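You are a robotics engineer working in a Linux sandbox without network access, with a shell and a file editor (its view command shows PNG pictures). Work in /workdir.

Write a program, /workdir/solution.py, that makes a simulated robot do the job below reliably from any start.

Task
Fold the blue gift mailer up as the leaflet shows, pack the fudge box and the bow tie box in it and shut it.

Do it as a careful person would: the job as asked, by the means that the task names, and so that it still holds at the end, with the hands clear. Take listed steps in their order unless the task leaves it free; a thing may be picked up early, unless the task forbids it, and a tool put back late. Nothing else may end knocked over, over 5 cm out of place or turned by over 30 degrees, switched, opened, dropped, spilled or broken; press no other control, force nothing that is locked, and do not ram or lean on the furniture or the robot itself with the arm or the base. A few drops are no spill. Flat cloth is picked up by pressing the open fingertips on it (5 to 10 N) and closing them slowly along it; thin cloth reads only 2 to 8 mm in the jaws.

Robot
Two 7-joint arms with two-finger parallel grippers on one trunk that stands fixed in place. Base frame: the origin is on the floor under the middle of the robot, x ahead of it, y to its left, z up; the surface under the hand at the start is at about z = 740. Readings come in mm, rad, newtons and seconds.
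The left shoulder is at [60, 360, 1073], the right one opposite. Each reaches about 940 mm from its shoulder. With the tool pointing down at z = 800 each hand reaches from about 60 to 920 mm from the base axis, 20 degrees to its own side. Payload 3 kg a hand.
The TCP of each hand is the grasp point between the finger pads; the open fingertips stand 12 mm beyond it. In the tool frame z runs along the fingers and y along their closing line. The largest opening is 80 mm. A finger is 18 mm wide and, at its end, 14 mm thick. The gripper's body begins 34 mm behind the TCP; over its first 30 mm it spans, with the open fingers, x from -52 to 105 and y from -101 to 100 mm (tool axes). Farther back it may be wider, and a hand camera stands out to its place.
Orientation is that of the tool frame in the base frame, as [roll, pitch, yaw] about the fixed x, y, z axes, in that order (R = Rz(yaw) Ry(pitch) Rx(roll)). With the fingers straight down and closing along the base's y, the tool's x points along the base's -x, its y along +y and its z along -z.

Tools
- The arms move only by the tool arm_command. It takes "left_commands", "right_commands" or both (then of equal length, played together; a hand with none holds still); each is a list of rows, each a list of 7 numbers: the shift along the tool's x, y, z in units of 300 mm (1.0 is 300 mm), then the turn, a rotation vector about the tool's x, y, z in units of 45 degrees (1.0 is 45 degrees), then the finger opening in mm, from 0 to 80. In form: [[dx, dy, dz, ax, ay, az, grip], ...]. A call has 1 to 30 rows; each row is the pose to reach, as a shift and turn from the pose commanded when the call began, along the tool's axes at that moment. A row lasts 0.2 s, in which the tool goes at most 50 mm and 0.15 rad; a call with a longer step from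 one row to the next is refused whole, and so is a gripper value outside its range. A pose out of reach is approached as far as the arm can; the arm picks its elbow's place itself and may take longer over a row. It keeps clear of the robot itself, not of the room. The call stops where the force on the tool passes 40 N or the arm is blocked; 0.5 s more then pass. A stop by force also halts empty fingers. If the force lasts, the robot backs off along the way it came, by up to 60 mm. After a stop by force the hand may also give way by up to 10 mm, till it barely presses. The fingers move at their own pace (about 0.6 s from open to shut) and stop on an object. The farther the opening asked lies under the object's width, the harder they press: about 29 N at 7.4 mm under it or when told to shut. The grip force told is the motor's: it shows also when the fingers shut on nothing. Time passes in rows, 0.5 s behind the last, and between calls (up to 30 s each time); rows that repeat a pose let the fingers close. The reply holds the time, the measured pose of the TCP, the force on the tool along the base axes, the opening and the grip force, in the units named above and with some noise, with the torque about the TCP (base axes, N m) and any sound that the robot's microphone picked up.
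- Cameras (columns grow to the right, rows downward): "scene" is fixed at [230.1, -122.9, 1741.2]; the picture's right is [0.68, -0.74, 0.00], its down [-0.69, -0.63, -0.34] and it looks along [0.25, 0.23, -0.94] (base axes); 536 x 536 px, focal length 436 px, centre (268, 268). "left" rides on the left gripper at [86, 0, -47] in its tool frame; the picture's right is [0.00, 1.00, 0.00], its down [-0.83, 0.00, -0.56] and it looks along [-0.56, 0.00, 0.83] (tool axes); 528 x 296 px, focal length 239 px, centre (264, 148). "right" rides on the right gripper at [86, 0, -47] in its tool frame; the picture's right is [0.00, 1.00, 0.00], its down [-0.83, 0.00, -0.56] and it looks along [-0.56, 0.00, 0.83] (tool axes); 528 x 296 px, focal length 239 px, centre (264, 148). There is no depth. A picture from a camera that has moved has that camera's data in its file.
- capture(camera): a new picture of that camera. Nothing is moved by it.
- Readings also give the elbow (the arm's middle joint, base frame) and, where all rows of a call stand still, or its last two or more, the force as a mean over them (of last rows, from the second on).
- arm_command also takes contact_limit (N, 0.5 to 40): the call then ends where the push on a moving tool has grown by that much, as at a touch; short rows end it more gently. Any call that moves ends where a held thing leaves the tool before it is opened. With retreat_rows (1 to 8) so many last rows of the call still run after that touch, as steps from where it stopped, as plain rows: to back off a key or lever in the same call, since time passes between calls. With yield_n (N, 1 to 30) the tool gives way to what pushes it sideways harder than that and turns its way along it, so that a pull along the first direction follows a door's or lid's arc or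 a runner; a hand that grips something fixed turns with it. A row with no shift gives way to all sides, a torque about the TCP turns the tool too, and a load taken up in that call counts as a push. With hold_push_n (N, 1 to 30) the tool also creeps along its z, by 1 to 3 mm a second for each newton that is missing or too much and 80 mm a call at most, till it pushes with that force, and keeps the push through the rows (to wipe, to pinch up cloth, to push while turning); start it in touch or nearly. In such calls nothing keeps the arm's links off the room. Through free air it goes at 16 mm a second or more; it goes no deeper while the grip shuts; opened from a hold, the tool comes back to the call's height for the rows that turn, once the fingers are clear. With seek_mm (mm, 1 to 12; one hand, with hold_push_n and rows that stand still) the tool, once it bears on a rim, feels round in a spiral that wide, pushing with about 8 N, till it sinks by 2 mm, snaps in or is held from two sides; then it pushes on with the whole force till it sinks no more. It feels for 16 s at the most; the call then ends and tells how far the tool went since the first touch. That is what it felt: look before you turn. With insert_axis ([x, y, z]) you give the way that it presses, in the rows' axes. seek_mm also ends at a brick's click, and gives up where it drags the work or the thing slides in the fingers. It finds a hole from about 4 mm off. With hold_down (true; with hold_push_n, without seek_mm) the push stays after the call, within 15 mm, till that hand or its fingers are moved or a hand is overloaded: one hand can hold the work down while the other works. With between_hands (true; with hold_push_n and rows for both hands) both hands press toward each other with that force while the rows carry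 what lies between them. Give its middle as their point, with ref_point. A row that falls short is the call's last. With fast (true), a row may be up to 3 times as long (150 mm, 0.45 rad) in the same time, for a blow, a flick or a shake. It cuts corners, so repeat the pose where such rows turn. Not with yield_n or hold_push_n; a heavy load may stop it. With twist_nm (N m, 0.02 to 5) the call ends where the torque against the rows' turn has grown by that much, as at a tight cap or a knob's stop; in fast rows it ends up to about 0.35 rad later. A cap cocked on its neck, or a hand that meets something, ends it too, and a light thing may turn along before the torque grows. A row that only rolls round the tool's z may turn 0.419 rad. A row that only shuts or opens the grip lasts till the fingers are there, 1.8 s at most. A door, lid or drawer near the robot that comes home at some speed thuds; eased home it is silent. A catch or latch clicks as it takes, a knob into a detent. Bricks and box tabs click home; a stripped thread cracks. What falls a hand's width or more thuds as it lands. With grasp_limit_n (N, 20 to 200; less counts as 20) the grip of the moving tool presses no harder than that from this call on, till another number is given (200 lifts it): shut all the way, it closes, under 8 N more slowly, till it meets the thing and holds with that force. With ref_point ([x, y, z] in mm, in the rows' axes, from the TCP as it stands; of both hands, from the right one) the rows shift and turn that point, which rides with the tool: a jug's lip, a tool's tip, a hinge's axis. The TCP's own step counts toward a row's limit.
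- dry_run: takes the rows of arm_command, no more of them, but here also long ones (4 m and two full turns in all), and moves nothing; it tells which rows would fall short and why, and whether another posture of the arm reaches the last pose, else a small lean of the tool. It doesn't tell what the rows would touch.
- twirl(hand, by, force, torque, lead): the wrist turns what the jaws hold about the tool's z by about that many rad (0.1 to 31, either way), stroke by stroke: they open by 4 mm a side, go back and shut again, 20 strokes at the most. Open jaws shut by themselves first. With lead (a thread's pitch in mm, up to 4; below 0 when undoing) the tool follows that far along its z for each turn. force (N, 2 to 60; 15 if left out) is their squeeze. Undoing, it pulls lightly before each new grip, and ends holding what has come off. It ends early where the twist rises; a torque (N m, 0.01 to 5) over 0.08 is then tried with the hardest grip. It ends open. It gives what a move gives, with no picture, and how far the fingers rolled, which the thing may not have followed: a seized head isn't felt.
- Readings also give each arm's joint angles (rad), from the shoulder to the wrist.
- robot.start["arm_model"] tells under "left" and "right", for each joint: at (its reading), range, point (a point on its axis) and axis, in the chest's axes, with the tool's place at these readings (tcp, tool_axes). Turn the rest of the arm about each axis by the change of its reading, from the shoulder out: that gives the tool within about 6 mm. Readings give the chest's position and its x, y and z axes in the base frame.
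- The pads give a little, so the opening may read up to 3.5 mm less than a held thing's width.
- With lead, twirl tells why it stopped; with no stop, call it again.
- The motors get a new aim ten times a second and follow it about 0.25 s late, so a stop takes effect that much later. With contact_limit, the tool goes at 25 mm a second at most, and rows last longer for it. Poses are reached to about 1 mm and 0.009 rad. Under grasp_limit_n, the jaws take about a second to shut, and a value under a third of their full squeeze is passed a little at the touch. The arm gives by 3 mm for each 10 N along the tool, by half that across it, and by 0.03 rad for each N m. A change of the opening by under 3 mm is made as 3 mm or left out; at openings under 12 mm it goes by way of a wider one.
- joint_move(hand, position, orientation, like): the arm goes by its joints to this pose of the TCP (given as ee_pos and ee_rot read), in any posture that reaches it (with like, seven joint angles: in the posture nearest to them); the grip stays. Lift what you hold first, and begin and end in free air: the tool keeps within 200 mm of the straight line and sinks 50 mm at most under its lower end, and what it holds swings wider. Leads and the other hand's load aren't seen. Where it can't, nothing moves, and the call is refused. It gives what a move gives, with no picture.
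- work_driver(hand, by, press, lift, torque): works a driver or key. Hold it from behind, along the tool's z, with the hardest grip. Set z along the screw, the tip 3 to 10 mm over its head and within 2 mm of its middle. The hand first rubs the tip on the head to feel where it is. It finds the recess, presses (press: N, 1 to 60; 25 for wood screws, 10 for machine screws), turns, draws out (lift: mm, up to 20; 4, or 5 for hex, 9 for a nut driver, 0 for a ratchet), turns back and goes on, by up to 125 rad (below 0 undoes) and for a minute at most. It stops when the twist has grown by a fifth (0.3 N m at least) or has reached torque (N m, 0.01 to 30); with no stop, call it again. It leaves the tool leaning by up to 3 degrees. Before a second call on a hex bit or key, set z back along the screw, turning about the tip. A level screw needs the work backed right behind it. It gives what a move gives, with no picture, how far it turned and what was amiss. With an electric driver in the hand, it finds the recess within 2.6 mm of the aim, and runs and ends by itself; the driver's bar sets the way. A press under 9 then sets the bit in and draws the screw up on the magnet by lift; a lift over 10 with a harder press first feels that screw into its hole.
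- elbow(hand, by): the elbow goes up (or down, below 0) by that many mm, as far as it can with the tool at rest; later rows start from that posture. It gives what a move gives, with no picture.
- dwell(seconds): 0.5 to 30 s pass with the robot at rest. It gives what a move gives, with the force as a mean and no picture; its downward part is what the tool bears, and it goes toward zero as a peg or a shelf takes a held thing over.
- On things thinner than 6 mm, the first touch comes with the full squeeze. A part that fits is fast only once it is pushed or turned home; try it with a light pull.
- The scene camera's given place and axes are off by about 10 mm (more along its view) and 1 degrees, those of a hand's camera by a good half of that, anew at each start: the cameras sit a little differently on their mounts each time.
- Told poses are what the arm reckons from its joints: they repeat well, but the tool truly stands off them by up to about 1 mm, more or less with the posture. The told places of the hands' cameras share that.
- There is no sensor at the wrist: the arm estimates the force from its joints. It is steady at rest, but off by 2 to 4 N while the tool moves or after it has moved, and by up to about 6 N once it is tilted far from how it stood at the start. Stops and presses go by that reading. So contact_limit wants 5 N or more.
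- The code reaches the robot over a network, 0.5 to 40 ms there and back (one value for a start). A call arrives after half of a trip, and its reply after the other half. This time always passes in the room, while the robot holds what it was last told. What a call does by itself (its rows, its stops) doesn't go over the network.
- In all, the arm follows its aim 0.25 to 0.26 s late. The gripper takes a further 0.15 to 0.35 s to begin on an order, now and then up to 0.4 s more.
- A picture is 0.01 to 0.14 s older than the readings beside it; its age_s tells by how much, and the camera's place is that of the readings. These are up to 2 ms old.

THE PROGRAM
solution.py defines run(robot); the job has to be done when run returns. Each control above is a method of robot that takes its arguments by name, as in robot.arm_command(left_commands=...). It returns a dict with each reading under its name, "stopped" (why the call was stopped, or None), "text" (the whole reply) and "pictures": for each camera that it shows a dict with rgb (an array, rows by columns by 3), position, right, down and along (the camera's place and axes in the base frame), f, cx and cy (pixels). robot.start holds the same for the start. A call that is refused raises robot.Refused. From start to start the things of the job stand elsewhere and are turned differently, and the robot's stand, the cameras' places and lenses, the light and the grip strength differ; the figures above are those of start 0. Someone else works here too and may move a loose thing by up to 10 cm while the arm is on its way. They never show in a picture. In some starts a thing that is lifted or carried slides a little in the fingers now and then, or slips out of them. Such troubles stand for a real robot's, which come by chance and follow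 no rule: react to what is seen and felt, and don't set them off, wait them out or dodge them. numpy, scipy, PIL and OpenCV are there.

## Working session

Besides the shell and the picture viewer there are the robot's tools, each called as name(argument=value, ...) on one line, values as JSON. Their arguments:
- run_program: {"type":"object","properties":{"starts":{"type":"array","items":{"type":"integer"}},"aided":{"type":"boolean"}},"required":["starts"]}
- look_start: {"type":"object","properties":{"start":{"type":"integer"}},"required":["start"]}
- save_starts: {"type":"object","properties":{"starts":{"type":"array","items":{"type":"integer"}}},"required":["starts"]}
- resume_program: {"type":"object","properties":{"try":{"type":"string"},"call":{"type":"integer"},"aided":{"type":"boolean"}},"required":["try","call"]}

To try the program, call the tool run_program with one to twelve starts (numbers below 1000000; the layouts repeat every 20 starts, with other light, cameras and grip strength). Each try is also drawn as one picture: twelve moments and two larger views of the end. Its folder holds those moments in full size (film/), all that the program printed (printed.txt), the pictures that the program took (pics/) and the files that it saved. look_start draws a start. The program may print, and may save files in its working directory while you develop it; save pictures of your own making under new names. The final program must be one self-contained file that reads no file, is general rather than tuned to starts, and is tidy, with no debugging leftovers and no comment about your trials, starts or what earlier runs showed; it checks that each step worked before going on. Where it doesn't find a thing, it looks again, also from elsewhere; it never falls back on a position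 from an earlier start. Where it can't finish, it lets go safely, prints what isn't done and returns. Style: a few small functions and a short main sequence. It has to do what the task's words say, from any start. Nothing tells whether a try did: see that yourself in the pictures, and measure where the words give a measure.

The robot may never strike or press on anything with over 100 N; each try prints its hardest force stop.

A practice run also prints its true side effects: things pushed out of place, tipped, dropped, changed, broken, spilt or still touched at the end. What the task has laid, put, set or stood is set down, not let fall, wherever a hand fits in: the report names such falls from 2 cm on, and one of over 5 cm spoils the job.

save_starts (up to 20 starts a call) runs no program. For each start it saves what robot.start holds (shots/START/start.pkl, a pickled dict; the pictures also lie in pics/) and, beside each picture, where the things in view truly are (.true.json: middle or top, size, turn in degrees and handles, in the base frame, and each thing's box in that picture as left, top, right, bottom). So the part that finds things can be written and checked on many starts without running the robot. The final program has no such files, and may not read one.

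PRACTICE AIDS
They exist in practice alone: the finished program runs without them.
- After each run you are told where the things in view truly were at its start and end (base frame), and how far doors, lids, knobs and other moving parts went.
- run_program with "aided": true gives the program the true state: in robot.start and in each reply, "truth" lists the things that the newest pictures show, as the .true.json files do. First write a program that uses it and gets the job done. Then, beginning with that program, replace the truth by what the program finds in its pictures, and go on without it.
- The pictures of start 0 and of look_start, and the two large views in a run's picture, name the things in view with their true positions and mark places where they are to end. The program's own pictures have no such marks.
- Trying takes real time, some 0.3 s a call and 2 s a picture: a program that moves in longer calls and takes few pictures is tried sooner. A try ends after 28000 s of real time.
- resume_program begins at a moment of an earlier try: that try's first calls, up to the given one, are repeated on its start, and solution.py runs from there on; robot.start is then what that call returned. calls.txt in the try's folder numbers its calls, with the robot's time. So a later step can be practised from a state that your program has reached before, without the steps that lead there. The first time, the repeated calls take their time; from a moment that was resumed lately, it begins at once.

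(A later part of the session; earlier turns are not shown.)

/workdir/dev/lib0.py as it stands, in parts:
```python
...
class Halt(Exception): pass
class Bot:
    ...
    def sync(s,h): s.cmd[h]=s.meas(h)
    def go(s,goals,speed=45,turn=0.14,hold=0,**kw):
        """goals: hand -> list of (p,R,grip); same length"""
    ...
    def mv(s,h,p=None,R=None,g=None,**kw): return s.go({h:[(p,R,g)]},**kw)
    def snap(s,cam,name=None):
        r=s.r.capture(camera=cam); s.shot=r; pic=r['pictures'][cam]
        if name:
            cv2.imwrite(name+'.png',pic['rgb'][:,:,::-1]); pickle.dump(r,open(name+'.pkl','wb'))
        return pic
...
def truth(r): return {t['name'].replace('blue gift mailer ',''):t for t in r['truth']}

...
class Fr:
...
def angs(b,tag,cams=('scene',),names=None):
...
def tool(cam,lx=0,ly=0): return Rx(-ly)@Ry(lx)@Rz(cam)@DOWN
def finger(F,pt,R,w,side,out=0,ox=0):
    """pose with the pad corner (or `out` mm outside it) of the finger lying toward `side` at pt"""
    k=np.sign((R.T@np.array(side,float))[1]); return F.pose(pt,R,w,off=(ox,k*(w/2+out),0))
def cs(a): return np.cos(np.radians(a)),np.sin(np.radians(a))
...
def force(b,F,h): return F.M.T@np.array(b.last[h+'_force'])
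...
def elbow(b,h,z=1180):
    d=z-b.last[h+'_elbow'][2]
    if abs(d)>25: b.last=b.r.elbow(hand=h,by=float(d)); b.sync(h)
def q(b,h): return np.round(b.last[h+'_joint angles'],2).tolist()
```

```bash
cd /workdir; ls; ls dev
```

```text
__pycache__
dev
geo.py
hs.py
lay.py
mont.py
pics
rect.py
runs
shots
solution.py
start0
tab.py
go.sh
lib0.py
model.py
st.py
x1.py
x2.py
x3.py
x4.py
x5.py
x6.py
y1.py
y2.py
y3.py
y4.py
y5.py
```

```bash
cd /workdir; cat dev/lib0.py; cat dev/st.py; cat dev/go.sh
```

```text
import numpy as np, cv2, pickle
from scipy.spatial.transform import Rotation as Rot, Slerp
np.set_printoptions(precision=1,suppress=True,linewidth=200)
def unit(v):
    v=np.asarray(v,float); return v/np.linalg.norm(v)
def Rz(a): return Rot.from_euler('z',a,degrees=True).as_matrix()
def Ry(a): return Rot.from_euler('y',a,degrees=True).as_matrix()
def Rx(a): return Rot.from_euler('x',a,degrees=True).as_matrix()
DOWN=np.diag([-1.,1,-1])
CAM_P=np.array([86.,0,-47]); CAM_R=np.array([[0,1,0],[-0.83,0,-0.56],[-0.56,0,0.83]]).T
CAM_R=Rot.from_matrix(CAM_R).as_matrix()
H=('left','right')
class Halt(Exception): pass
class Bot:
    def __init__(s,robot):
        s.r=robot; s.last=robot.start; s.cmd={}; s.grip={}
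        for h in H: s.sync(h); s.grip[h]=min(80,s.last[h+'_width'])
    def meas(s,h):
        return np.array(s.last[h+'_ee_pos'],float),Rot.from_euler('xyz',s.last[h+'_ee_rot']).as_matrix()
    def sync(s,h): s.cmd[h]=s.meas(h)
    def go(s,goals,speed=45,turn=0.14,hold=0,**kw):
        """goals: hand -> list of (p,R,grip); same length"""
        n=len(next(iter(goals.values())))
        rows={h:[] for h in goals}
        cur={h:s.cmd[h]+(s.grip[h],) for h in goals}
        for i in range(n):
            nxt={}
            k=1
            for h in goals:
                p,R,g=goals[h][i]
                p=cur[h][0] if p is None else np.array(p,float); R=cur[h][1] if R is None else R; g=cur[h][2] if g is None else g
                nxt[h]=(p,R,g)
                k=max(k,np.linalg.norm(p-cur[h][0])/speed,Rot.from_matrix(cur[h][1].T@R).magnitude()/turn)
            k=int(np.ceil(k-1e-6))
            for h in goals:
                p0,R0,g0=cur[h]; p,R,g=nxt[h]; rv=Rot.from_matrix(R0.T@R).as_rotvec()
                for j in range(1,k+1):
                    rows[h].append((p0+(p-p0)*j/k,R0@Rot.from_rotvec(rv*j/k).as_matrix(),g))
            cur=nxt
        for h in goals: rows[h]+=[rows[h][-1]]*hold
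        N=len(next(iter(rows.values())))
        for a in range(0,N,30):
            args={}
            for h in goals:
                p0,R0=s.cmd[h]
                args[h+'_commands']=[[float(x) for x in np.r_[R0.T@(p-p0)/300,Rot.from_matrix(R0.T@R).as_rotvec()/(np.pi/4),g]] for p,R,g in rows[h][a:a+30]]
            s.last=s.r.arm_command(**args,**kw)
            for h in goals:
                p,R,g=rows[h][a:a+30][-1]; s.cmd[h]=(p,R); s.grip[h]=g
            note=[l for l in s.last['text'].split('\n') if l.split(':')[0] not in s.last and not l.startswith('stopped')] + [f'{k}={v}' for k,v in s.last.items() if not any(w in k for w in ('left','right','chest','clock','text','stopped','truth','pictures','stops so far'))]
            if note: print('NOTE',' | '.join(note)[:300])
            if s.last['stopped']:
                print('STOP',s.last['stopped'][:150])
                for h in goals: s.sync(h)
                if 'contact_limit' not in kw and 'left the tool' not in s.last['stopped']: raise Halt()
                break
            for h in goals:
                e=s.meas(h)[0]-s.cmd[h][0]; er=Rot.from_matrix(s.meas(h)[1].T@s.cmd[h][1]).magnitude()
                if np.linalg.norm(e)>14 or er>.09: print('SHORT',h,e,round(er,2),s.last[h+'_joint angles']); raise Halt()
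        return s.last
    def mv(s,h,p=None,R=None,g=None,**kw): return s.go({h:[(p,R,g)]},**kw)
    def snap(s,cam,name=None):
        r=s.r.capture(camera=cam); s.shot=r; pic=r['pictures'][cam]
        if name:
            cv2.imwrite(name+'.png',pic['rgb'][:,:,::-1]); pickle.dump(r,open(name+'.pkl','wb'))
        return pic
    def show(s,tag=''):
        for h in H:
            p,R=s.meas(h)
            print(tag,h,'t',s.last['clock'],'p',p,'err',p-s.cmd[h][0],'F',s.last[h+'_force'],'w',s.last[h+'_width'])
def truth(r): return {t['name'].replace('blue gift mailer ',''):t for t in r['truth']}

TIP=12.
class Fr:
    def __init__(s,c,yaw): s.c=np.array([c[0],c[1],740.]); s.M=Rz(yaw)
    def pose(s,tip,R,g=None,off=(0,0,0)):
        """tool pose with the tool point (off from the tip centre) at tip, both in the mailer frame"""
        Rw=s.M@R; return s.c+s.M@np.array(tip,float)-Rw@(np.array([0,0,TIP])+off),Rw,g
    def loc(s,b,h):
        p,R=b.meas(h); return s.M.T@(p+R[:,2]*TIP-s.c)
def angs(b,tag,cams=('scene',),names=None):
    T={}
    for c in cams:
        b.snap(c); T.update(truth(b.shot))
    m=T.get('blue gift mailer')
    short=lambda n:''.join(w[0] for w in n.split())
    print(tag,m and (m['centre'],m['yaw'],m['tilt']),' '.join(f"{short(n)}={t['now']:.0f}" for n,t in sorted(T.items()) if 'now' in t and abs(t['now'])>0.5))
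    return T

def tool(cam,lx=0,ly=0): return Rx(-ly)@Ry(lx)@Rz(cam)@DOWN
def finger(F,pt,R,w,side,out=0,ox=0):
    """pose with the pad corner (or `out` mm outside it) of the finger lying toward `side` at pt"""
    k=np.sign((R.T@np.array(side,float))[1]); return F.pose(pt,R,w,off=(ox,k*(w/2+out),0))
def cs(a): return np.cos(np.radians(a)),np.sin(np.radians(a))
def frame(b):
    b.snap('scene'); m=truth(b.shot)['blue gift mailer']; return Fr(m['centre'],m['yaw']+90)
def force(b,F,h): return F.M.T@np.array(b.last[h+'_force'])
def flip_arc(L,a,r_end):
    """pad corner (distance from hinge along the flat panel, height) for panel angle a"""
    c,s=cs(a)
    if a<=45: return (L-4-.03*a)*c,L*s-.7*(1-a/45)
    if a<=90:
        t=(a-45)/45; return (L-5.4*(1-t))*c+1.5*t,L*.707+(r_end+1.5-L*.707)*t
    return r_end*c+1.5*s,1.5+r_end*s-1.5*c

def run(robot):
    try: main(Bot(robot))
    except Halt: print('halted')
def err(b,F,h): return F.M.T@(b.meas(h)[0]-b.cmd[h][0])

def elbow(b,h,z=1180):
    d=z-b.last[h+'_elbow'][2]
    if abs(d)>25: b.last=b.r.elbow(hand=h,by=float(d)); b.sync(h)
def q(b,h): return np.round(b.last[h+'_joint angles'],2).tolist()
Z=np.array([0,0,1.]); SIDE={'left':1,'right':-1}
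def frame(b):
    for c in ('scene','left','right'):
        b.snap(c); m=truth(b.shot).get('blue gift mailer')
        if m: return Fr(m['centre'],m['yaw']+90)
def calm(b,h,least=.7):
    if b.last[h+'_joint angles'][5]<least: b.last=b.r.elbow(hand=h,by=-120.)
    b.sync(h)
def press(b,h,want,zero):
    for _ in range(4):
        miss=want-(b.last[h+'_force'][2]-zero)
        if abs(miss)<2.5: break
        b.mv(h,b.cmd[h][0]-Z*min(miss*.35,6),speed=3)
def roll(b,F,h,hinge,o,L,cam,back):
    o=np.array([*o,0.]); hinge=np.array([*hinge,0.])
    turn=lambda rho:Rot.from_rotvec(np.cross(o,Z)*np.radians(rho)).as_matrix()@tool(cam)
    pose=lambda u,z,rho,w:finger(F,hinge+o*u+Z*z,turn(rho),w,o)
    w=round(L+back-14); r1=-np.degrees(4.6/(w+14)); r0=-np.degrees(2.6/w)+1.2; held=False; gs=[]
    b.go({h:[pose(L+5,60,r1,w)]}); calm(b,h); b.go({h:[pose(L+5,10,r1,w)]},speed=25); b.sync(h); zero=b.last[h+'_force'][2]
    try:
        b.go({h:[pose(L+5,0,r1,w)]},speed=4); b.go({h:[pose(L-2,0,r1,w)]},speed=1.5)
        b.go({h:[pose(L-2,-4.5,r0,w)]},speed=1); press(b,h,20,zero)
        for _ in range(2):
            w-=3.1; b.mv(h,g=w,hold=2); gs.append(b.last[h+'_grasp_force'])
            if gs[-1]>8.5: break
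        p0,R0=b.cmd[h]; k=np.sign((R0.T@F.M@o)[1]); off=np.array([0,-k*(b.last[h+'_width']/2+14),12]); P=p0+R0@off
        for ra,rb,n in ((r0,21,26),(21,32,10)):
            b.go({h:[(P-F.M@turn(r)@off,F.M@turn(r),w) for r in np.linspace(ra,rb,n+1)[1:]]}); gs.append(b.last[h+'_grasp_force'])
            if gs[-1]<2: break
            held=True
    except Halt: pass
    print('roll',o[:2],'g',gs,'F',force(b,F,h),held)
    p=b.cmd[h][0]; b.go({h:[(p+4*Z,None,w),(p+8*Z,None,w+8),(p+32*Z,None,w+8)]},speed=6); b.go({h:[pose(L+5,60,0,w+8)]})
    return held
def lift_edge(b,h,*a):
    for _ in range(5):
        if roll(b,frame(b),h,*a): return
    raise Halt()
def park(b,h,x=450,z=1000): b.mv(h,[x,330*SIDE[h],z])
def s0(b):
    park(b,'right'); park(b,'left')
    lift_edge(b,'left',(0,163),(0,1),60,0,7); park(b,'left')
    lift_edge(b,'right',(0,-163),(0,-1),60,0,7)
    lift_edge(b,'right',(228.8,-20),(1,0),56.7,90,10)
    lift_edge(b,'right',(-56.6,-25),(-1,0),62.8,90,10); park(b,'right')
    angs(b,'s0',('scene','right'))
def hold(b,F,h,x,y,w,want=20):
    s=SIDE[h]; P=lambda z:F.pose([x,y*s,z],tool(-90*s,ly=23*s),w,off=(9,0,0))
    b.go({h:[F.pose([x,(y+40)*s,110],tool(-90*s,ly=23*s),w)]}); calm(b,h,.5); b.go({h:[P(14)]},speed=25); b.sync(h); zero=b.last[h+'_force'][2]
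    b.go({h:[P(-2)]},speed=4); press(b,h,want,zero)
def unhold(b,F,h):
    p=b.cmd[h][0]; b.mv(h,p+16*Z,speed=5); b.mv(h,p+F.M@[0,45*SIDE[h],110],speed=30)
def arc(L,a,r_end,lag=8):
    """pad corner (out from the hinge, height) that holds a panel at angle a"""
    c,s=cs(a)
    if a>90: return r_end*c+1.5*s,1.5+r_end*s-1.5*c
    return L*c+1.5*s-2.5*min(1,(90-a)/30),min(max(L*s-lag,1),r_end+1.5)
def s1(b):
    F=frame(b); hold(b,F,'left',20,150,40); h='right'
    pad=lambda u,z:finger(F,[-56.6-u,25,z],tool(90,lx=-3),80,(-1,0,0))
    b.go({h:[pad(72,100)]}); calm(b,h); b.go({h:[pad(72,12)]},speed=25); b.sync(h); b.go({h:[pad(70,1.5)]},speed=4)
    for A in (range(10,50,5),range(50,95,10),(100,110,120,130,137)):
        b.go({h:[pad(*arc(62.8,a,50)) for a in A]},speed=6); print(force(b,F,h),end=''); angs(b,f'a{A[-1]}',(h,))
    b.go({h:[pad(*arc(62.8,a,50)) for a in (120,100,80)]+[pad(28,55),pad(28,120)]},speed=15); angs(b,'s1',(h,))
    unhold(b,F,'left')
def chain(t1,t2,t3,g):
    return np.array([56.6,1.5])+62.8*np.array(cs(t1))+109.4*np.array(cs(t1+t2))+g*np.array(cs(t1+t2+t3)),t1+t2+t3
def s2(b):
    h='right'; Y=25; F=frame(b)
    pad=lambda u,z,t=3,w=80:finger(F,[228.8+u,Y,z],tool(90,lx=t),w,(1,0,0))
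    b.go({h:[pad(66,120)]}); calm(b,h); hold(b,F,'left',-25,150,20)
    b.go({h:[pad(66,12)]},speed=25); b.sync(h); b.go({h:[pad(64,1.5)]},speed=4)
    b.go({h:[pad(*arc(56.7,a,38)) for a in (*range(10,50,5),50,60,70)]},speed=6); angs(b,'a70',(h,))
    def grip(t1,t2,t3):
        p,f=chain(t1,t2,t3,38); return F.pose([p[0],Y,p[1]],tool(90,lx=90-f),0)
    p,f=chain(0,0,75,38)
    b.go({h:[pad(p[0]-228.8+1.5,p[1],15,w) for w in (80,68,56,44,32,20,12)]+[grip(0,0,75)]},speed=10,turn=.05,hold=5,grasp_limit_n=20)
    print('w',b.last[h+'_width'],force(b,F,h)); angs(b,'pinch',(h,))
    for seg in (((5,4,70),(15,11,55),(30,21,35),(45,25,20)),((60,25,10),(75,25,5),(90,25,0)),((90,25,-15),),((90,25,-30),)):
        b.go({h:[grip(*t) for t in seg]},speed=12,turn=.05,hold=1); print(seg[-1],force(b,F,h),b.last[h+'_ft_torque'],end=''); angs(b,'',(h,'scene'))
#!/bin/bash
# usage: go.sh "s0 s1" : builds solution.py running those stages
cd /workdir; { cat dev/lib0.py dev/st.py; echo "def main(b):"; for s in $1; do echo "    $s(b); b.last=b.r.dwell(seconds=.5); print('END $s t',b.last['clock'])"; done; } > solution.py; python3 -m py_compile solution.py
```

View /workdir/start0/pics/000_scene.png

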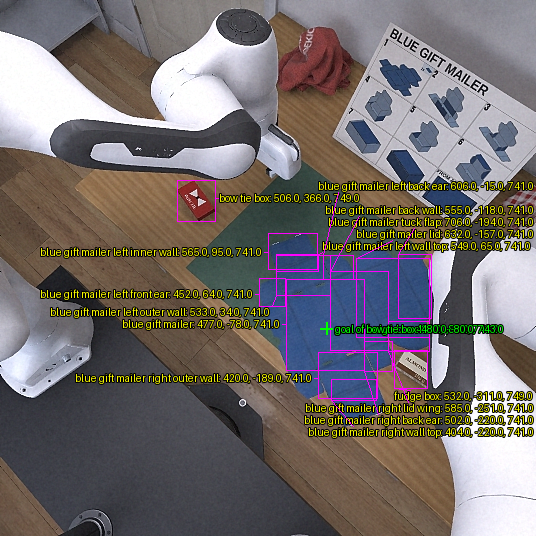

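```bash
cd /workdir; ls runs | tail -5; ls runs/026*/ runs/026*/film; cat dev/model.py; cat mont.py rect.py; cat shots/12/pics/000_scene.true.json | head -c 3000
```

```text
022_start12
023_start12
024_start12
025_start12
026_start12
runs/026_start12/:
calls.txt
film
film.png
pics
printed.txt
solution.py

runs/026_start12/film:
00_0s.png
01_20s.png
02_33s.png
03_50s.png
04_73s.png
05_87s.png
06_105s.png
07_125s.png
08_140s.png
09_167s.png
10_187s.png
11_195s.png
import numpy as np
from scipy.spatial.transform import Rotation as Rot
from scipy.spatial import cKDTree, ConvexHull
def mir(p): return [(x,-y) for x,y in p]
def flipx(p): return [(-x,y) for x,y in p]
def sym(p): return p+mir(p)[::-1]
EAR=[(58.5,89.8),(58.5,138),(60.5,140),(102,140),(115.5,117),(117.5,89.8)]
WING=[(121.5,82),(127,97),(134,108),(146,120),(168,134),(204,134),(221,82)]
PAN={'floor':(None,None,None,sym([(-56.6,93.3),(56.6,93.3)])),
 'fw':('floor',(-56.6,0),(0,1),sym([(-56.6,89.8),(-119.4,89.8)])),
 'bw':('floor',(56.6,0),(0,-1),sym([(56.6,89.8),(119.4,89.8)])),
 'l':('bw',(119.4,0),(0,-1),sym([(119.4,82),(228.8,82)])),
 'tf':('l',(228.8,0),(0,-1),sym([(228.8,76),(265,76),(279,70),(285.5,56)]))}
for s,n,f in((1,'l',lambda p:p),(-1,'r',mir)):
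    PAN[n+'fe']=('fw',(0,89.8*s),(s,0),f(flipx(EAR))); PAN[n+'be']=('bw',(0,89.8*s),(s,0),f(EAR))
    PAN[n+'lw']=('l',(0,82*s),(s,0),f(WING))
    PAN[n+'ow']=('floor',(0,93.3*s),(s,0),f([(-57.5,93.3),(57.5,93.3),(57.5,156.2),(-57.5,156.2)]))
    PAN[n+'wt']=(n+'ow',(0,156.2*s),(s,0),f([(-54,156.2),(54,156.2),(54,163.2),(-54,163.2)]))
    PAN[n+'iw']=(n+'wt',(0,163.2*s),(s,0),f([(-53.5,163.2),(53.5,163.2),(50.5,223),(-50.5,223)]))
def frames(A):
    T={}
    for n,(par,piv,ax,poly) in PAN.items():
        if par is None: T[n]=(np.eye(3),np.zeros(3)); continue
        R=Rot.from_rotvec(np.radians(A.get(n,0))*np.array([*ax,0.])).as_matrix(); p=np.array([*piv,1.5])
        R0,t0=T[par]; T[n]=(R0@R,R0@(p-R@p)+t0)
    return T
def polys(A):
    T=frames(A); return {n:np.array([(x,y,1.5) for x,y in PAN[n][3]])@T[n][0].T+T[n][1] for n in PAN}
def fill(P,step=3):
    out=[]
    for i in range(1,len(P)-1):
        a,b,c=P[0],P[i],P[i+1]; k=int(max(np.linalg.norm(b-a),np.linalg.norm(c-a),np.linalg.norm(c-b))/step)+1
        u,v=np.meshgrid(np.arange(k+1)/k,np.arange(k+1)/k); m=u+v<=1+1e-9
        out.append(a+u[m][:,None]*(b-a)+v[m][:,None]*(c-a))
    return np.vstack(out)
def boxpts(*sl):
    return np.array([(x,y,z) for (x0,x1,y0,y1,z) in sl for x in (x0,x1) for y in (y0,y1)],float)
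def hand(w):
    h=w/2; P={}
    for s,n in((1,'f+'),(-1,'f-')):
        P[n]=boxpts((-9,9,s*h,s*(h+14),12),(-9,9,s*h,s*(h+14),-7),(-10.5,10.5,s*h,s*(h+26),-25),(-10.5,10.5,s*h,s*(h+26),-34))
    P['body']=boxpts((-20,20,-95,95,-34),(-30,30,-102,102,-55),(-32,32,-102,102,-100))
    P['block']=boxpts((-52,-26,-19,19,-46),(-52,-26,-19,19,-90))
    P['cam']=np.array([(x,y,z) for x,z in((72,-58),(90,-43),(108,-68),(90,-84)) for y in(-18,18)],float)
    P['strut']=np.array([(x,y,z) for x,z in((30,-92),(30,-106),(84,-68),(84,-80)) for y in(-6,6)],float)
    P['wrist']=np.array([(r*np.cos(a),r*np.sin(a),z) for r,z in((45,-100),(48,-190),(58,-200),(58,-300)) for a in np.arange(12)*np.pi/6])
    return P
_c={}
def hulls(w):
    w=round(w)
    if w not in _c:
        _c[w]={}
        for n,p in hand(w).items():
            H=ConvexHull(p); _c[w][n]=(H.equations,np.vstack([fill(p[t],5) for t in H.simplices]))
    return _c[w]
def dist(pose,pts):
    """approx signed distance of each hand part to points"""
    p,R,w=pose; q=(pts-p)@R
    return {n:(q@E[:,:3].T+E[:,3]).max(1).min() for n,(E,_) in hulls(w).items()}
def report(pose,A=None,other=None,lim=6):
    p,R,w=pose; out=[]
    for n,v in hand(w).items():
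        z=(v@R.T+p)[:,2].min()
        if z<lim: out.append(f'{n}/table {z:.0f}')
    if A is not None:
        for k,P in polys(A).items():
            for n,d in dist(pose,fill(P)).items():
                if d-1.5<lim and P[:,2].max()>3: out.append(f'{n}/{k} {d-1.5:.0f}')
    if other is not None:
        for k,(_,S) in hulls(other[2]).items():
            for n,d in dist(pose,S@other[1].T+other[0]).items():
                if d<lim+6: out.append(f'{n}/H.{k} {d:.0f}')
    return out
import sys
from PIL import Image
# usage: mont.py out cols scale rot files...
out,cols,sc,rot=sys.argv[1],int(sys.argv[2]),float(sys.argv[3]),int(sys.argv[4])
ims=[Image.open(f).convert('RGB').rotate(rot) for f in sys.argv[5:]]
ims=[i.resize((int(i.width*sc),int(i.height*sc)),Image.LANCZOS) for i in ims]
w=max(i.width for i in ims);h=max(i.height for i in ims)
W=Image.new('RGB',(w*cols,h*((len(ims)+cols-1)//cols)))
for k,i in enumerate(ims): W.paste(i,(w*(k%cols),h*(k//cols)))
W.save(out)
import numpy as np,cv2,pickle,sys
def proj(pic,P):
    d=P-np.array(pic['position']); z=d@np.array(pic['along'])
    return pic['cx']+pic['f']*(d@np.array(pic['right']))/z, pic['cy']+pic['f']*(d@np.array(pic['down']))/z
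def rect(pic,c,yaw,z,xr=(-140,310),yr=(-250,250),s=3):
    a=np.radians(yaw); X,Y=np.meshgrid(np.arange(xr[1],xr[0],-1/s),np.arange(yr[1],yr[0],-1/s),indexing='ij')
    P=np.stack([c[0]+X*np.cos(a)-Y*np.sin(a),c[1]+X*np.sin(a)+Y*np.cos(a),0*X+z],-1)
    u,v=proj(pic,P)
    return cv2.remap(pic['rgb'],(u-.5).astype('f4'),(v-.5).astype('f4'),cv2.INTER_CUBIC)
if __name__=='__main__':
    a=pickle.load(open('runs/002_start10/top5.pkl','rb'))['pictures']['right']
    b=pickle.load(open('runs/002_start10/top2.pkl','rb'))['pictures']['right']
    A=rect(a,(468,47),5,742.5);B=rect(b,(468,47),5,742.5)
    im=B.copy(); im[(310-60)*3:]=A[(310-60)*3:]
    im=np.clip(im*1.7,0,255).astype('u1')
    for x in range(-140,311,20):
        cv2.line(im,(0,(310-x)*3),(15,(310-x)*3),(255,255,0)); cv2.putText(im,str(x),(15,(310-x)*3+4),0,.4,(255,255,0))
    for y in range(-240,241,20):
        cv2.putText(im,str(y),((250-y)*3-10,12),0,.4,(255,255,0))
        for x in range(-140,311,20): cv2.circle(im,((250-y)*3,(310-x)*3),1,(255,255,0),-1)
    cv2.imwrite('pics/a.png',im[:,:,::-1])
{"time_s": 0.0, "things": [{"name": "blue gift mailer", "centre": [453.0, 1.0, 741.0], "size": [186.0, 113.0, 3.0], "yaw": -92.0, "tilt": 0, "foot_top_z": [740.0, 743.0], "box": [224, 225, 328, 313]}, {"name": "fudge box", "centre": [481.0, -343.0, 749.0], "size": [110.0, 45.0, 18.0], "yaw": 102.0, "tilt": 0, "foot_top_z": [740.0, 758.0], "box": [405, 312, 464, 348]}, {"name": "blue gift mailer inside", "top": [457.0, 1.0, 743.0], "size": [142.0, 86.0], "yaw": -92.0}, {"name": "bow tie box", "centre": [493.0, 328.0, 749.0], "size": [100.0, 50.0, 18.0], "yaw": 135.0, "tilt": 0, "foot_top_z": [740.0, 758.0], "box": [123, 166, 175, 203]}, {"name": "blue gift mailer left inner wall", "centre": [459.0, 195.0, 741.0], "handles":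 [[459.0, 218.0, 741.0]], "moves": "turns", "axis": [1.0, -0.03, 0.0], "pivot": [458.0, 164.0, 741.0], "now": 0.0, "shut_open": [90.0, 0.0], "box": [172, 199, 221, 253]}, {"name": "blue gift mailer left back ear", "centre": [543.0, 114.0, 741.0], "handles": [[540.0, 133.0, 741.0]], "moves": "turns", "axis": [1.0, -0.03, 0.0], "pivot": [544.0, 88.0, 741.0], "now": 0.0, "shut_open": [90.0, 0.0], "box": [232, 196, 265, 224]}, {"name": "blue gift mailer left wall top", "centre": [458.0, 161.0, 741.0], "moves": "turns", "axis": [1.0, -0.03, 0.0], "pivot": [458.0, 157.0, 741.0], "now": 0.0, "shut_open": [90.0, 0.0], "box": [196, 211, 224, 255]}, {"name": "blue gift mailer left outer wall", "centre": [457.0, 126.0, 741.0], "moves": "turns", "axis": [1.0, -0.03, 0.0], "pivot": [456.0, 94.0, 741.0], "now": -0.0, "shut_open": [90.0, 0.0], "box": [198, 210, 251, 270]}, {"name": "blue gift mailer right inner wall", "centre": [448.0, -193.0, 741.0], "handles": [[447.0, -216.0, 741.0]], "moves": "turns", "axis": [-1.0, 0.03, 0.0], "pivot": [449.0, -162.0, 741.0], "now": 0.0, "shut_open": [90.0, 0.0], "box": [334, 282, 383, 340]}, {"name": "blue gift mailer left lid wing", "centre": [631.0, 101.0, 741.0], "handles": [[643.0, 124.0, 741.0]], "moves": "turns", "axis": [1.0, -0.03, 0.0], "pivot": [628.0, 78.0, 741.0], "now": 0.0, "shut_open": [90.0, 0.0], "box": [258, 159, 291, 201]}, {"name": "blue gift mailer right lid wing", "centre": [625.0, -109.0, 741.0], "handles": [[636.0, -132.0, 741.0]], "moves": "turns", "axis": [-1.0, 0.03, 0.0], "pivot": [624.0, -86.0, 741.0], "now": 0.0, "shut_open": [90.0, 0.0], "box": [338, 197, 377, 238]}, {"name": "blue gift mailer right back ear", "centre": [537.0, -116.0, 741.0], "handles": [[532.0, -136.0, 741.0]], "moves": "turns", "axis": [-1.0, 0.03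, 0.0], "pivot": [539.0, -91.0, 741.0], "now": 0.0, "shut_open": [90.0, 0.0], "box": [328, 240, 359, 274]}, {"name": "blue gift mailer right wall top", "centre": [449.0, -159.0, 741.0], "moves": "turns", "axis": [-1.0, 0.03, 0.0], "pivot": [449.0, -155.0, 741.0], "now": 0.0, "shut_open": [90.0, 0.0], "box": [332, 281, 358, 327]}, {"name": "blue gift mailer right outer wall", "centre": [450.0, -124.0, 741.0], "moves": "turns", "axis": [-1.0, 0.03, 0.0], "pivot": 
```

```bash
cd /workdir
grep -n dwell runs/026_start12/calls.txt | head; tail -30 runs/026_start12/printed.txt | cut -c1-220
```

```text
93:93 141.5 s dwell
112:112 166.7 s dwell
137:137 195.0 s dwell
roll [0. 1.] g [10.4, 10.5, 8.6] F [-3.   4.2 18.4] True
roll [ 0. -1.] g [10.1, 13.4, 11.9] F [-4.6 -5.1 23.4] True
roll [1. 0.] g [9.9, 6.4, 0.1] F [ 0.1 -2.  14.9] True
STOP stopped in row 3 (right hand): the force on the tool passed its limit at 40 N (the readings are from after the stop); the commanded pose is now the me
roll [-1.  0.] g [11.1] F [-0.8  2.4  3.2] False
roll [-1.  0.] g [10.7, 0.0] F [-1.2  0.7 15.4] False
STOP stopped in row 7 (right hand): the force on the tool passed its limit at 40 N (the readings are from after the stop); the commanded pose is now the me
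roll [-1.  0.] g [9.6] F [-0.4  1.2  1. ] False
roll [-1.  0.] g [9.8, 4.2, 0.1] F [-1.7 -1.6 15.5] True
s0 ([468.0, 5.0, 742.0], -92.0, 0) liw=8 riw=9
END s0 t 141.5
[-7.9 -2.8  0.8]a45 ([475.0, 4.0, 746.0], -90.0, 3) fw=36 lbe=3 lfe=1 liw=8 llw=2 low=3 lwt=1
[-2.9  0.6  1.7]a90 ([475.0, 3.0, 742.0], -90.0, 0) fw=84 lbe=1 lfe=1 liw=8 llw=1 lwt=1
[-1.5  0.8  2.9]a137 ([475.0, 3.0, 741.0], -90.0, 0) fw=131 lbe=1 liw=8 llw=1 lwt=1
s1 ([475.0, 3.0, 742.0], -90.0, 0) fw=65 lbe=1 liw=8 llw=1 lwt=1
END s1 t 166.7
a70 ([471.0, 3.0, 742.0], -91.0, 0) fw=65 lbe=1 liw=8 llw=1 lwt=1 tf=62
w 37.1 [ 1.4  1.3 -0.4]
pinch ([470.0, 3.0, 742.0], -91.0, 0) bw=5 fw=65 lbe=1 liw=8 llw=1 lwt=1 l=4 tf=39
(45, 25, 20) [-1.1  3.5 -4.5] [-0.23, 0.16, -0.12] ([471.0, 3.0, 748.0], -91.0, 0) bw=58 fw=65 lbe=1 liw=8 llw=1 low=-6 lwt=5 l=9 tf=23
(90, 25, 0) [ 3.4  2.9 -5.4] [-0.03, 0.03, -0.42] ([469.0, 3.0, 752.0], -92.0, 1) bw=104 fw=65 lbe=1 liw=8 llw=1 low=-10 lwt=9 l=5 tf=6
(90, 25, -15) [ 2.7  2.2 -5.2] [-0.25, 0.03, -0.26] ([467.0, 2.0, 752.0], -92.0, 1) bw=104 fw=65 lbe=1 liw=8 llw=1 low=-10 lwt=9 l=4 tf=-7
(90, 25, -30) [ 2.1  1.8 -3.9] [-0.3, -0.14, -0.25] ([467.0, 2.0, 751.0], -92.0, 0) bw=103 fw=65 lbe=1 liw=8 llw=1 low=-9 lwt=9 l=4 tf=-20
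END s2 t 195.0
```

```bash
cd /workdir; cp dev/st.py dev/st_old.py; cat > dev/st.py <<'E'
Z=np.array([0,0,1.]); SIDE={'left':1,'right':-1}; OTHER={'left':'right','right':'left'}
def frame(b):
    for c in ('scene','left','right'):
        b.snap(c); m=truth(b.shot).get('blue gift mailer')
        if m: return Fr(m['centre'],m['yaw']+90)
def now(b,name,cams=('scene','left','right')):
    for c in cams:
        b.snap(c); m=truth(b.shot).get(name)
        if m: return m['now']
def calm(b,h,least=.7):
    if b.last[h+'_joint angles'][5]<least: b.last=b.r.elbow(hand=h,by=-120.)
    b.sync(h)
def press(b,h,want,zero):
    for _ in range(4):
        miss=want-(b.last[h+'_force'][2]-zero)
        if abs(miss)<2.5: break
        b.mv(h,b.cmd[h][0]-Z*min(miss*.35,6),speed=3)
def lean(o,deg): return Rot.from_rotvec(np.cross(Z,o)*np.radians(deg)).as_matrix()
def roll(b,F,h,hinge,o,L,cam,back,shift):
    o=np.array([*o,0.]); hinge=np.array([*hinge,0.])
    turn=lambda rho:lean(o,-rho)@tool(cam)
    pose=lambda u,z,rho,w:finger(F,hinge+o*u+Z*z,turn(rho),w,o)
    w=round(L+back-14); r1=-np.degrees(4.6/(w+14)); r0=-np.degrees(2.6/w)+1.2; held=False; gs=[]
    b.go({h:[pose(L+5,60,r1,w)]}); calm(b,h); b.go({h:[pose(L+5,10,r1,w)]},speed=25); b.sync(h); zero=b.last[h+'_force'][2]
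    try:
        b.go({h:[pose(L+5,0,r1,w)]},speed=4); b.go({h:[pose(L-2,0,r1,w)]},speed=1.5)
        b.go({h:[pose(L-2,-4.5,r0,w)]},speed=1); press(b,h,20,zero)
        for _ in range(2):
            w-=3.1; b.mv(h,g=w,hold=2); gs.append(b.last[h+'_grasp_force'])
            if gs[-1]>8.5: break
        p0,R0=b.cmd[h]; k=np.sign((R0.T@F.M@o)[1]); off=np.array([0,-k*(b.last[h+'_width']/2+14),12]); P=p0+R0@off
        for ra,rb,n in ((r0,21,26),(21,32,10)):
            b.go({h:[(P-F.M@(turn(r)@off+o*shift*(max(r,0)/32)**1.5),F.M@turn(r),w) for r in np.linspace(ra,rb,n+1)[1:]]}); gs.append(b.last[h+'_grasp_force'])
            if rb<30 and gs[-1]<2: break
            held=True
    except Halt: pass
    print('roll',o[:2],'g',gs,'F',force(b,F,h),held)
    p=b.cmd[h][0]; b.go({h:[(p+4*Z,None,w),(p+8*Z,None,w+8),(p+32*Z,None,w+8)]},speed=6); b.go({h:[pose(L+5,60,0,w+8)]})
    return held
def lift_edge(b,h,*a):
    for _ in range(5):
        if roll(b,frame(b),h,*a): return
    raise Halt()
def park(b,h,x=450,z=1000): b.mv(h,[x,330*SIDE[h],z])
def s0(b):
    park(b,'right'); park(b,'left')
    lift_edge(b,'left',(0,163),(0,1),60,0,7,0); park(b,'left')
    lift_edge(b,'right',(0,-163),(0,-1),60,0,7,0)
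    lift_edge(b,'right',(228.8,-20),(1,0),56.7,90,7,1.2)
    lift_edge(b,'right',(-56.6,-25),(-1,0),62.8,90,7,1.2)
    angs(b,'s0',('scene','right'))
def hold(b,F,h,x,y,w,want=20):
    s=SIDE[h]; P=lambda z:F.pose([x,y*s,z],tool(-90*s,ly=23*s),w,off=(9,0,0))
    b.go({h:[F.pose([x,(y+40)*s,110],tool(-90*s,ly=23*s),w)]}); calm(b,h,.5); b.go({h:[P(14)]},speed=25); b.sync(h); zero=b.last[h+'_force'][2]
    b.go({h:[P(-2)]},speed=4); press(b,h,want,zero)
def unhold(b,F,h):
    p=b.cmd[h][0]; b.mv(h,p+16*Z,speed=5); b.mv(h,p+F.M@[0,45*SIDE[h],110],speed=30)
BETA=15
def arc(L,a,d=8):
    """pad corner (out from the hinge, height) that holds a panel at angle a"""
    c,s=cs(a); cb,sb=cs(BETA)
    if a>90-BETA: return (L-d)*c+1.5*s,1.5+(L-d)*s-1.5*c
    pre=1.5*np.clip((50-a)/25,0,1)
    return L*c+1.5*s-d*sb-pre*cb,max(1.5+L*s-1.5*c-d*cb+pre*sb,4.4)
def padder(F,hinge,o,cam):
    o=np.array([*o,0.]); hinge=np.array([*hinge,0.])
    return lambda u,z,w=80,t=BETA:finger(F,hinge+o*u+Z*z,lean(o,t)@tool(cam),w,o)
def flip(b,h,pad,L,upto):
    b.go({h:[pad(L+8,14)]},speed=25); b.sync(h); b.go({h:[pad(L+6,4.4)]},speed=4)
    b.go({h:[pad(*arc(L,a)) for a in np.linspace(10,upto,14)]},speed=6)
def s1(b):
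    F=frame(b); h='right'; pad=padder(F,(-56.6,25),(-1,0),90)
    b.go({h:[pad(72,100)]}); calm(b,h); hold(b,F,'left',0,152,76)
    flip(b,h,pad,62.8,75); print(force(b,F,h),end=''); angs(b,'a75',(h,))
    b.go({h:[pad(*arc(62.8,a,12)) for a in (90,100,110,120,130,138)]},speed=6,hold=1); print(force(b,F,h),end=''); angs(b,'a138',(h,))
    b.go({h:[pad(*arc(62.8,a,12)) for a in (120,100,80)]+[pad(28,55),pad(38,120)]},speed=15); angs(b,'s1',(h,))
def pinch(b,h,pad,L,deep):
    """from a panel resting on the pad at 75 deg: slide down it and close"""
    u,z=arc(L,75,deep); b.go({h:[pad(u,z,w) for w in (80,68,56,44,32,20,12,8)]},speed=10,hold=2); b.go({h:[pad(u,z,3)[:2]+(0,)]},hold=3)
    print('pinch w',b.last[h+'_width'],b.last[h+'_grasp_force'])
def chain(t1,t2,t3,g):
    return np.array([56.6,1.5])+62.8*np.array(cs(t1))+109.4*np.array(cs(t1+t2))+g*np.array(cs(t1+t2+t3)),t1+t2+t3
def s2(b):
    h='right'; Y=25; F=frame(b); pad=padder(F,(228.8,Y),(1,0),90)
    b.go({h:[pad(66,120)]}); calm(b,h); flip(b,h,pad,56.7,75); angs(b,'a75',(h,))
    pinch(b,h,pad,56.7,20); angs(b,'pinch',(h,))
    def grip(t1,t2,t3):
        p,f=chain(t1,t2,t3,36.7); return F.pose([p[0],Y,p[1]],tool(90,lx=90-f),0)
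    for seg in (((5,3,68),(15,8,55),(30,12,35),(45,14,20)),((60,14,10),(75,14,0),(90,14,-5)),((105,14,-10),(120,14,-15)),((130,14,-15),),((137,14,-15),),((125,30,-15),(110,40,-10)),((90,30,0),(80,15,5))):
        b.go({h:[grip(*t) for t in seg]},speed=12,turn=.05,hold=1); print(seg[-1],force(b,F,h),q(b,h)[5],end=''); angs(b,'',(h,'scene'))
    b.mv(h,g=60,hold=2); b.mv(h,b.cmd[h][0]+50*Z); angs(b,'s2',(h,'scene'))
E
dev/go.sh "s0 s1 s2"
```

```text
(no output)
```

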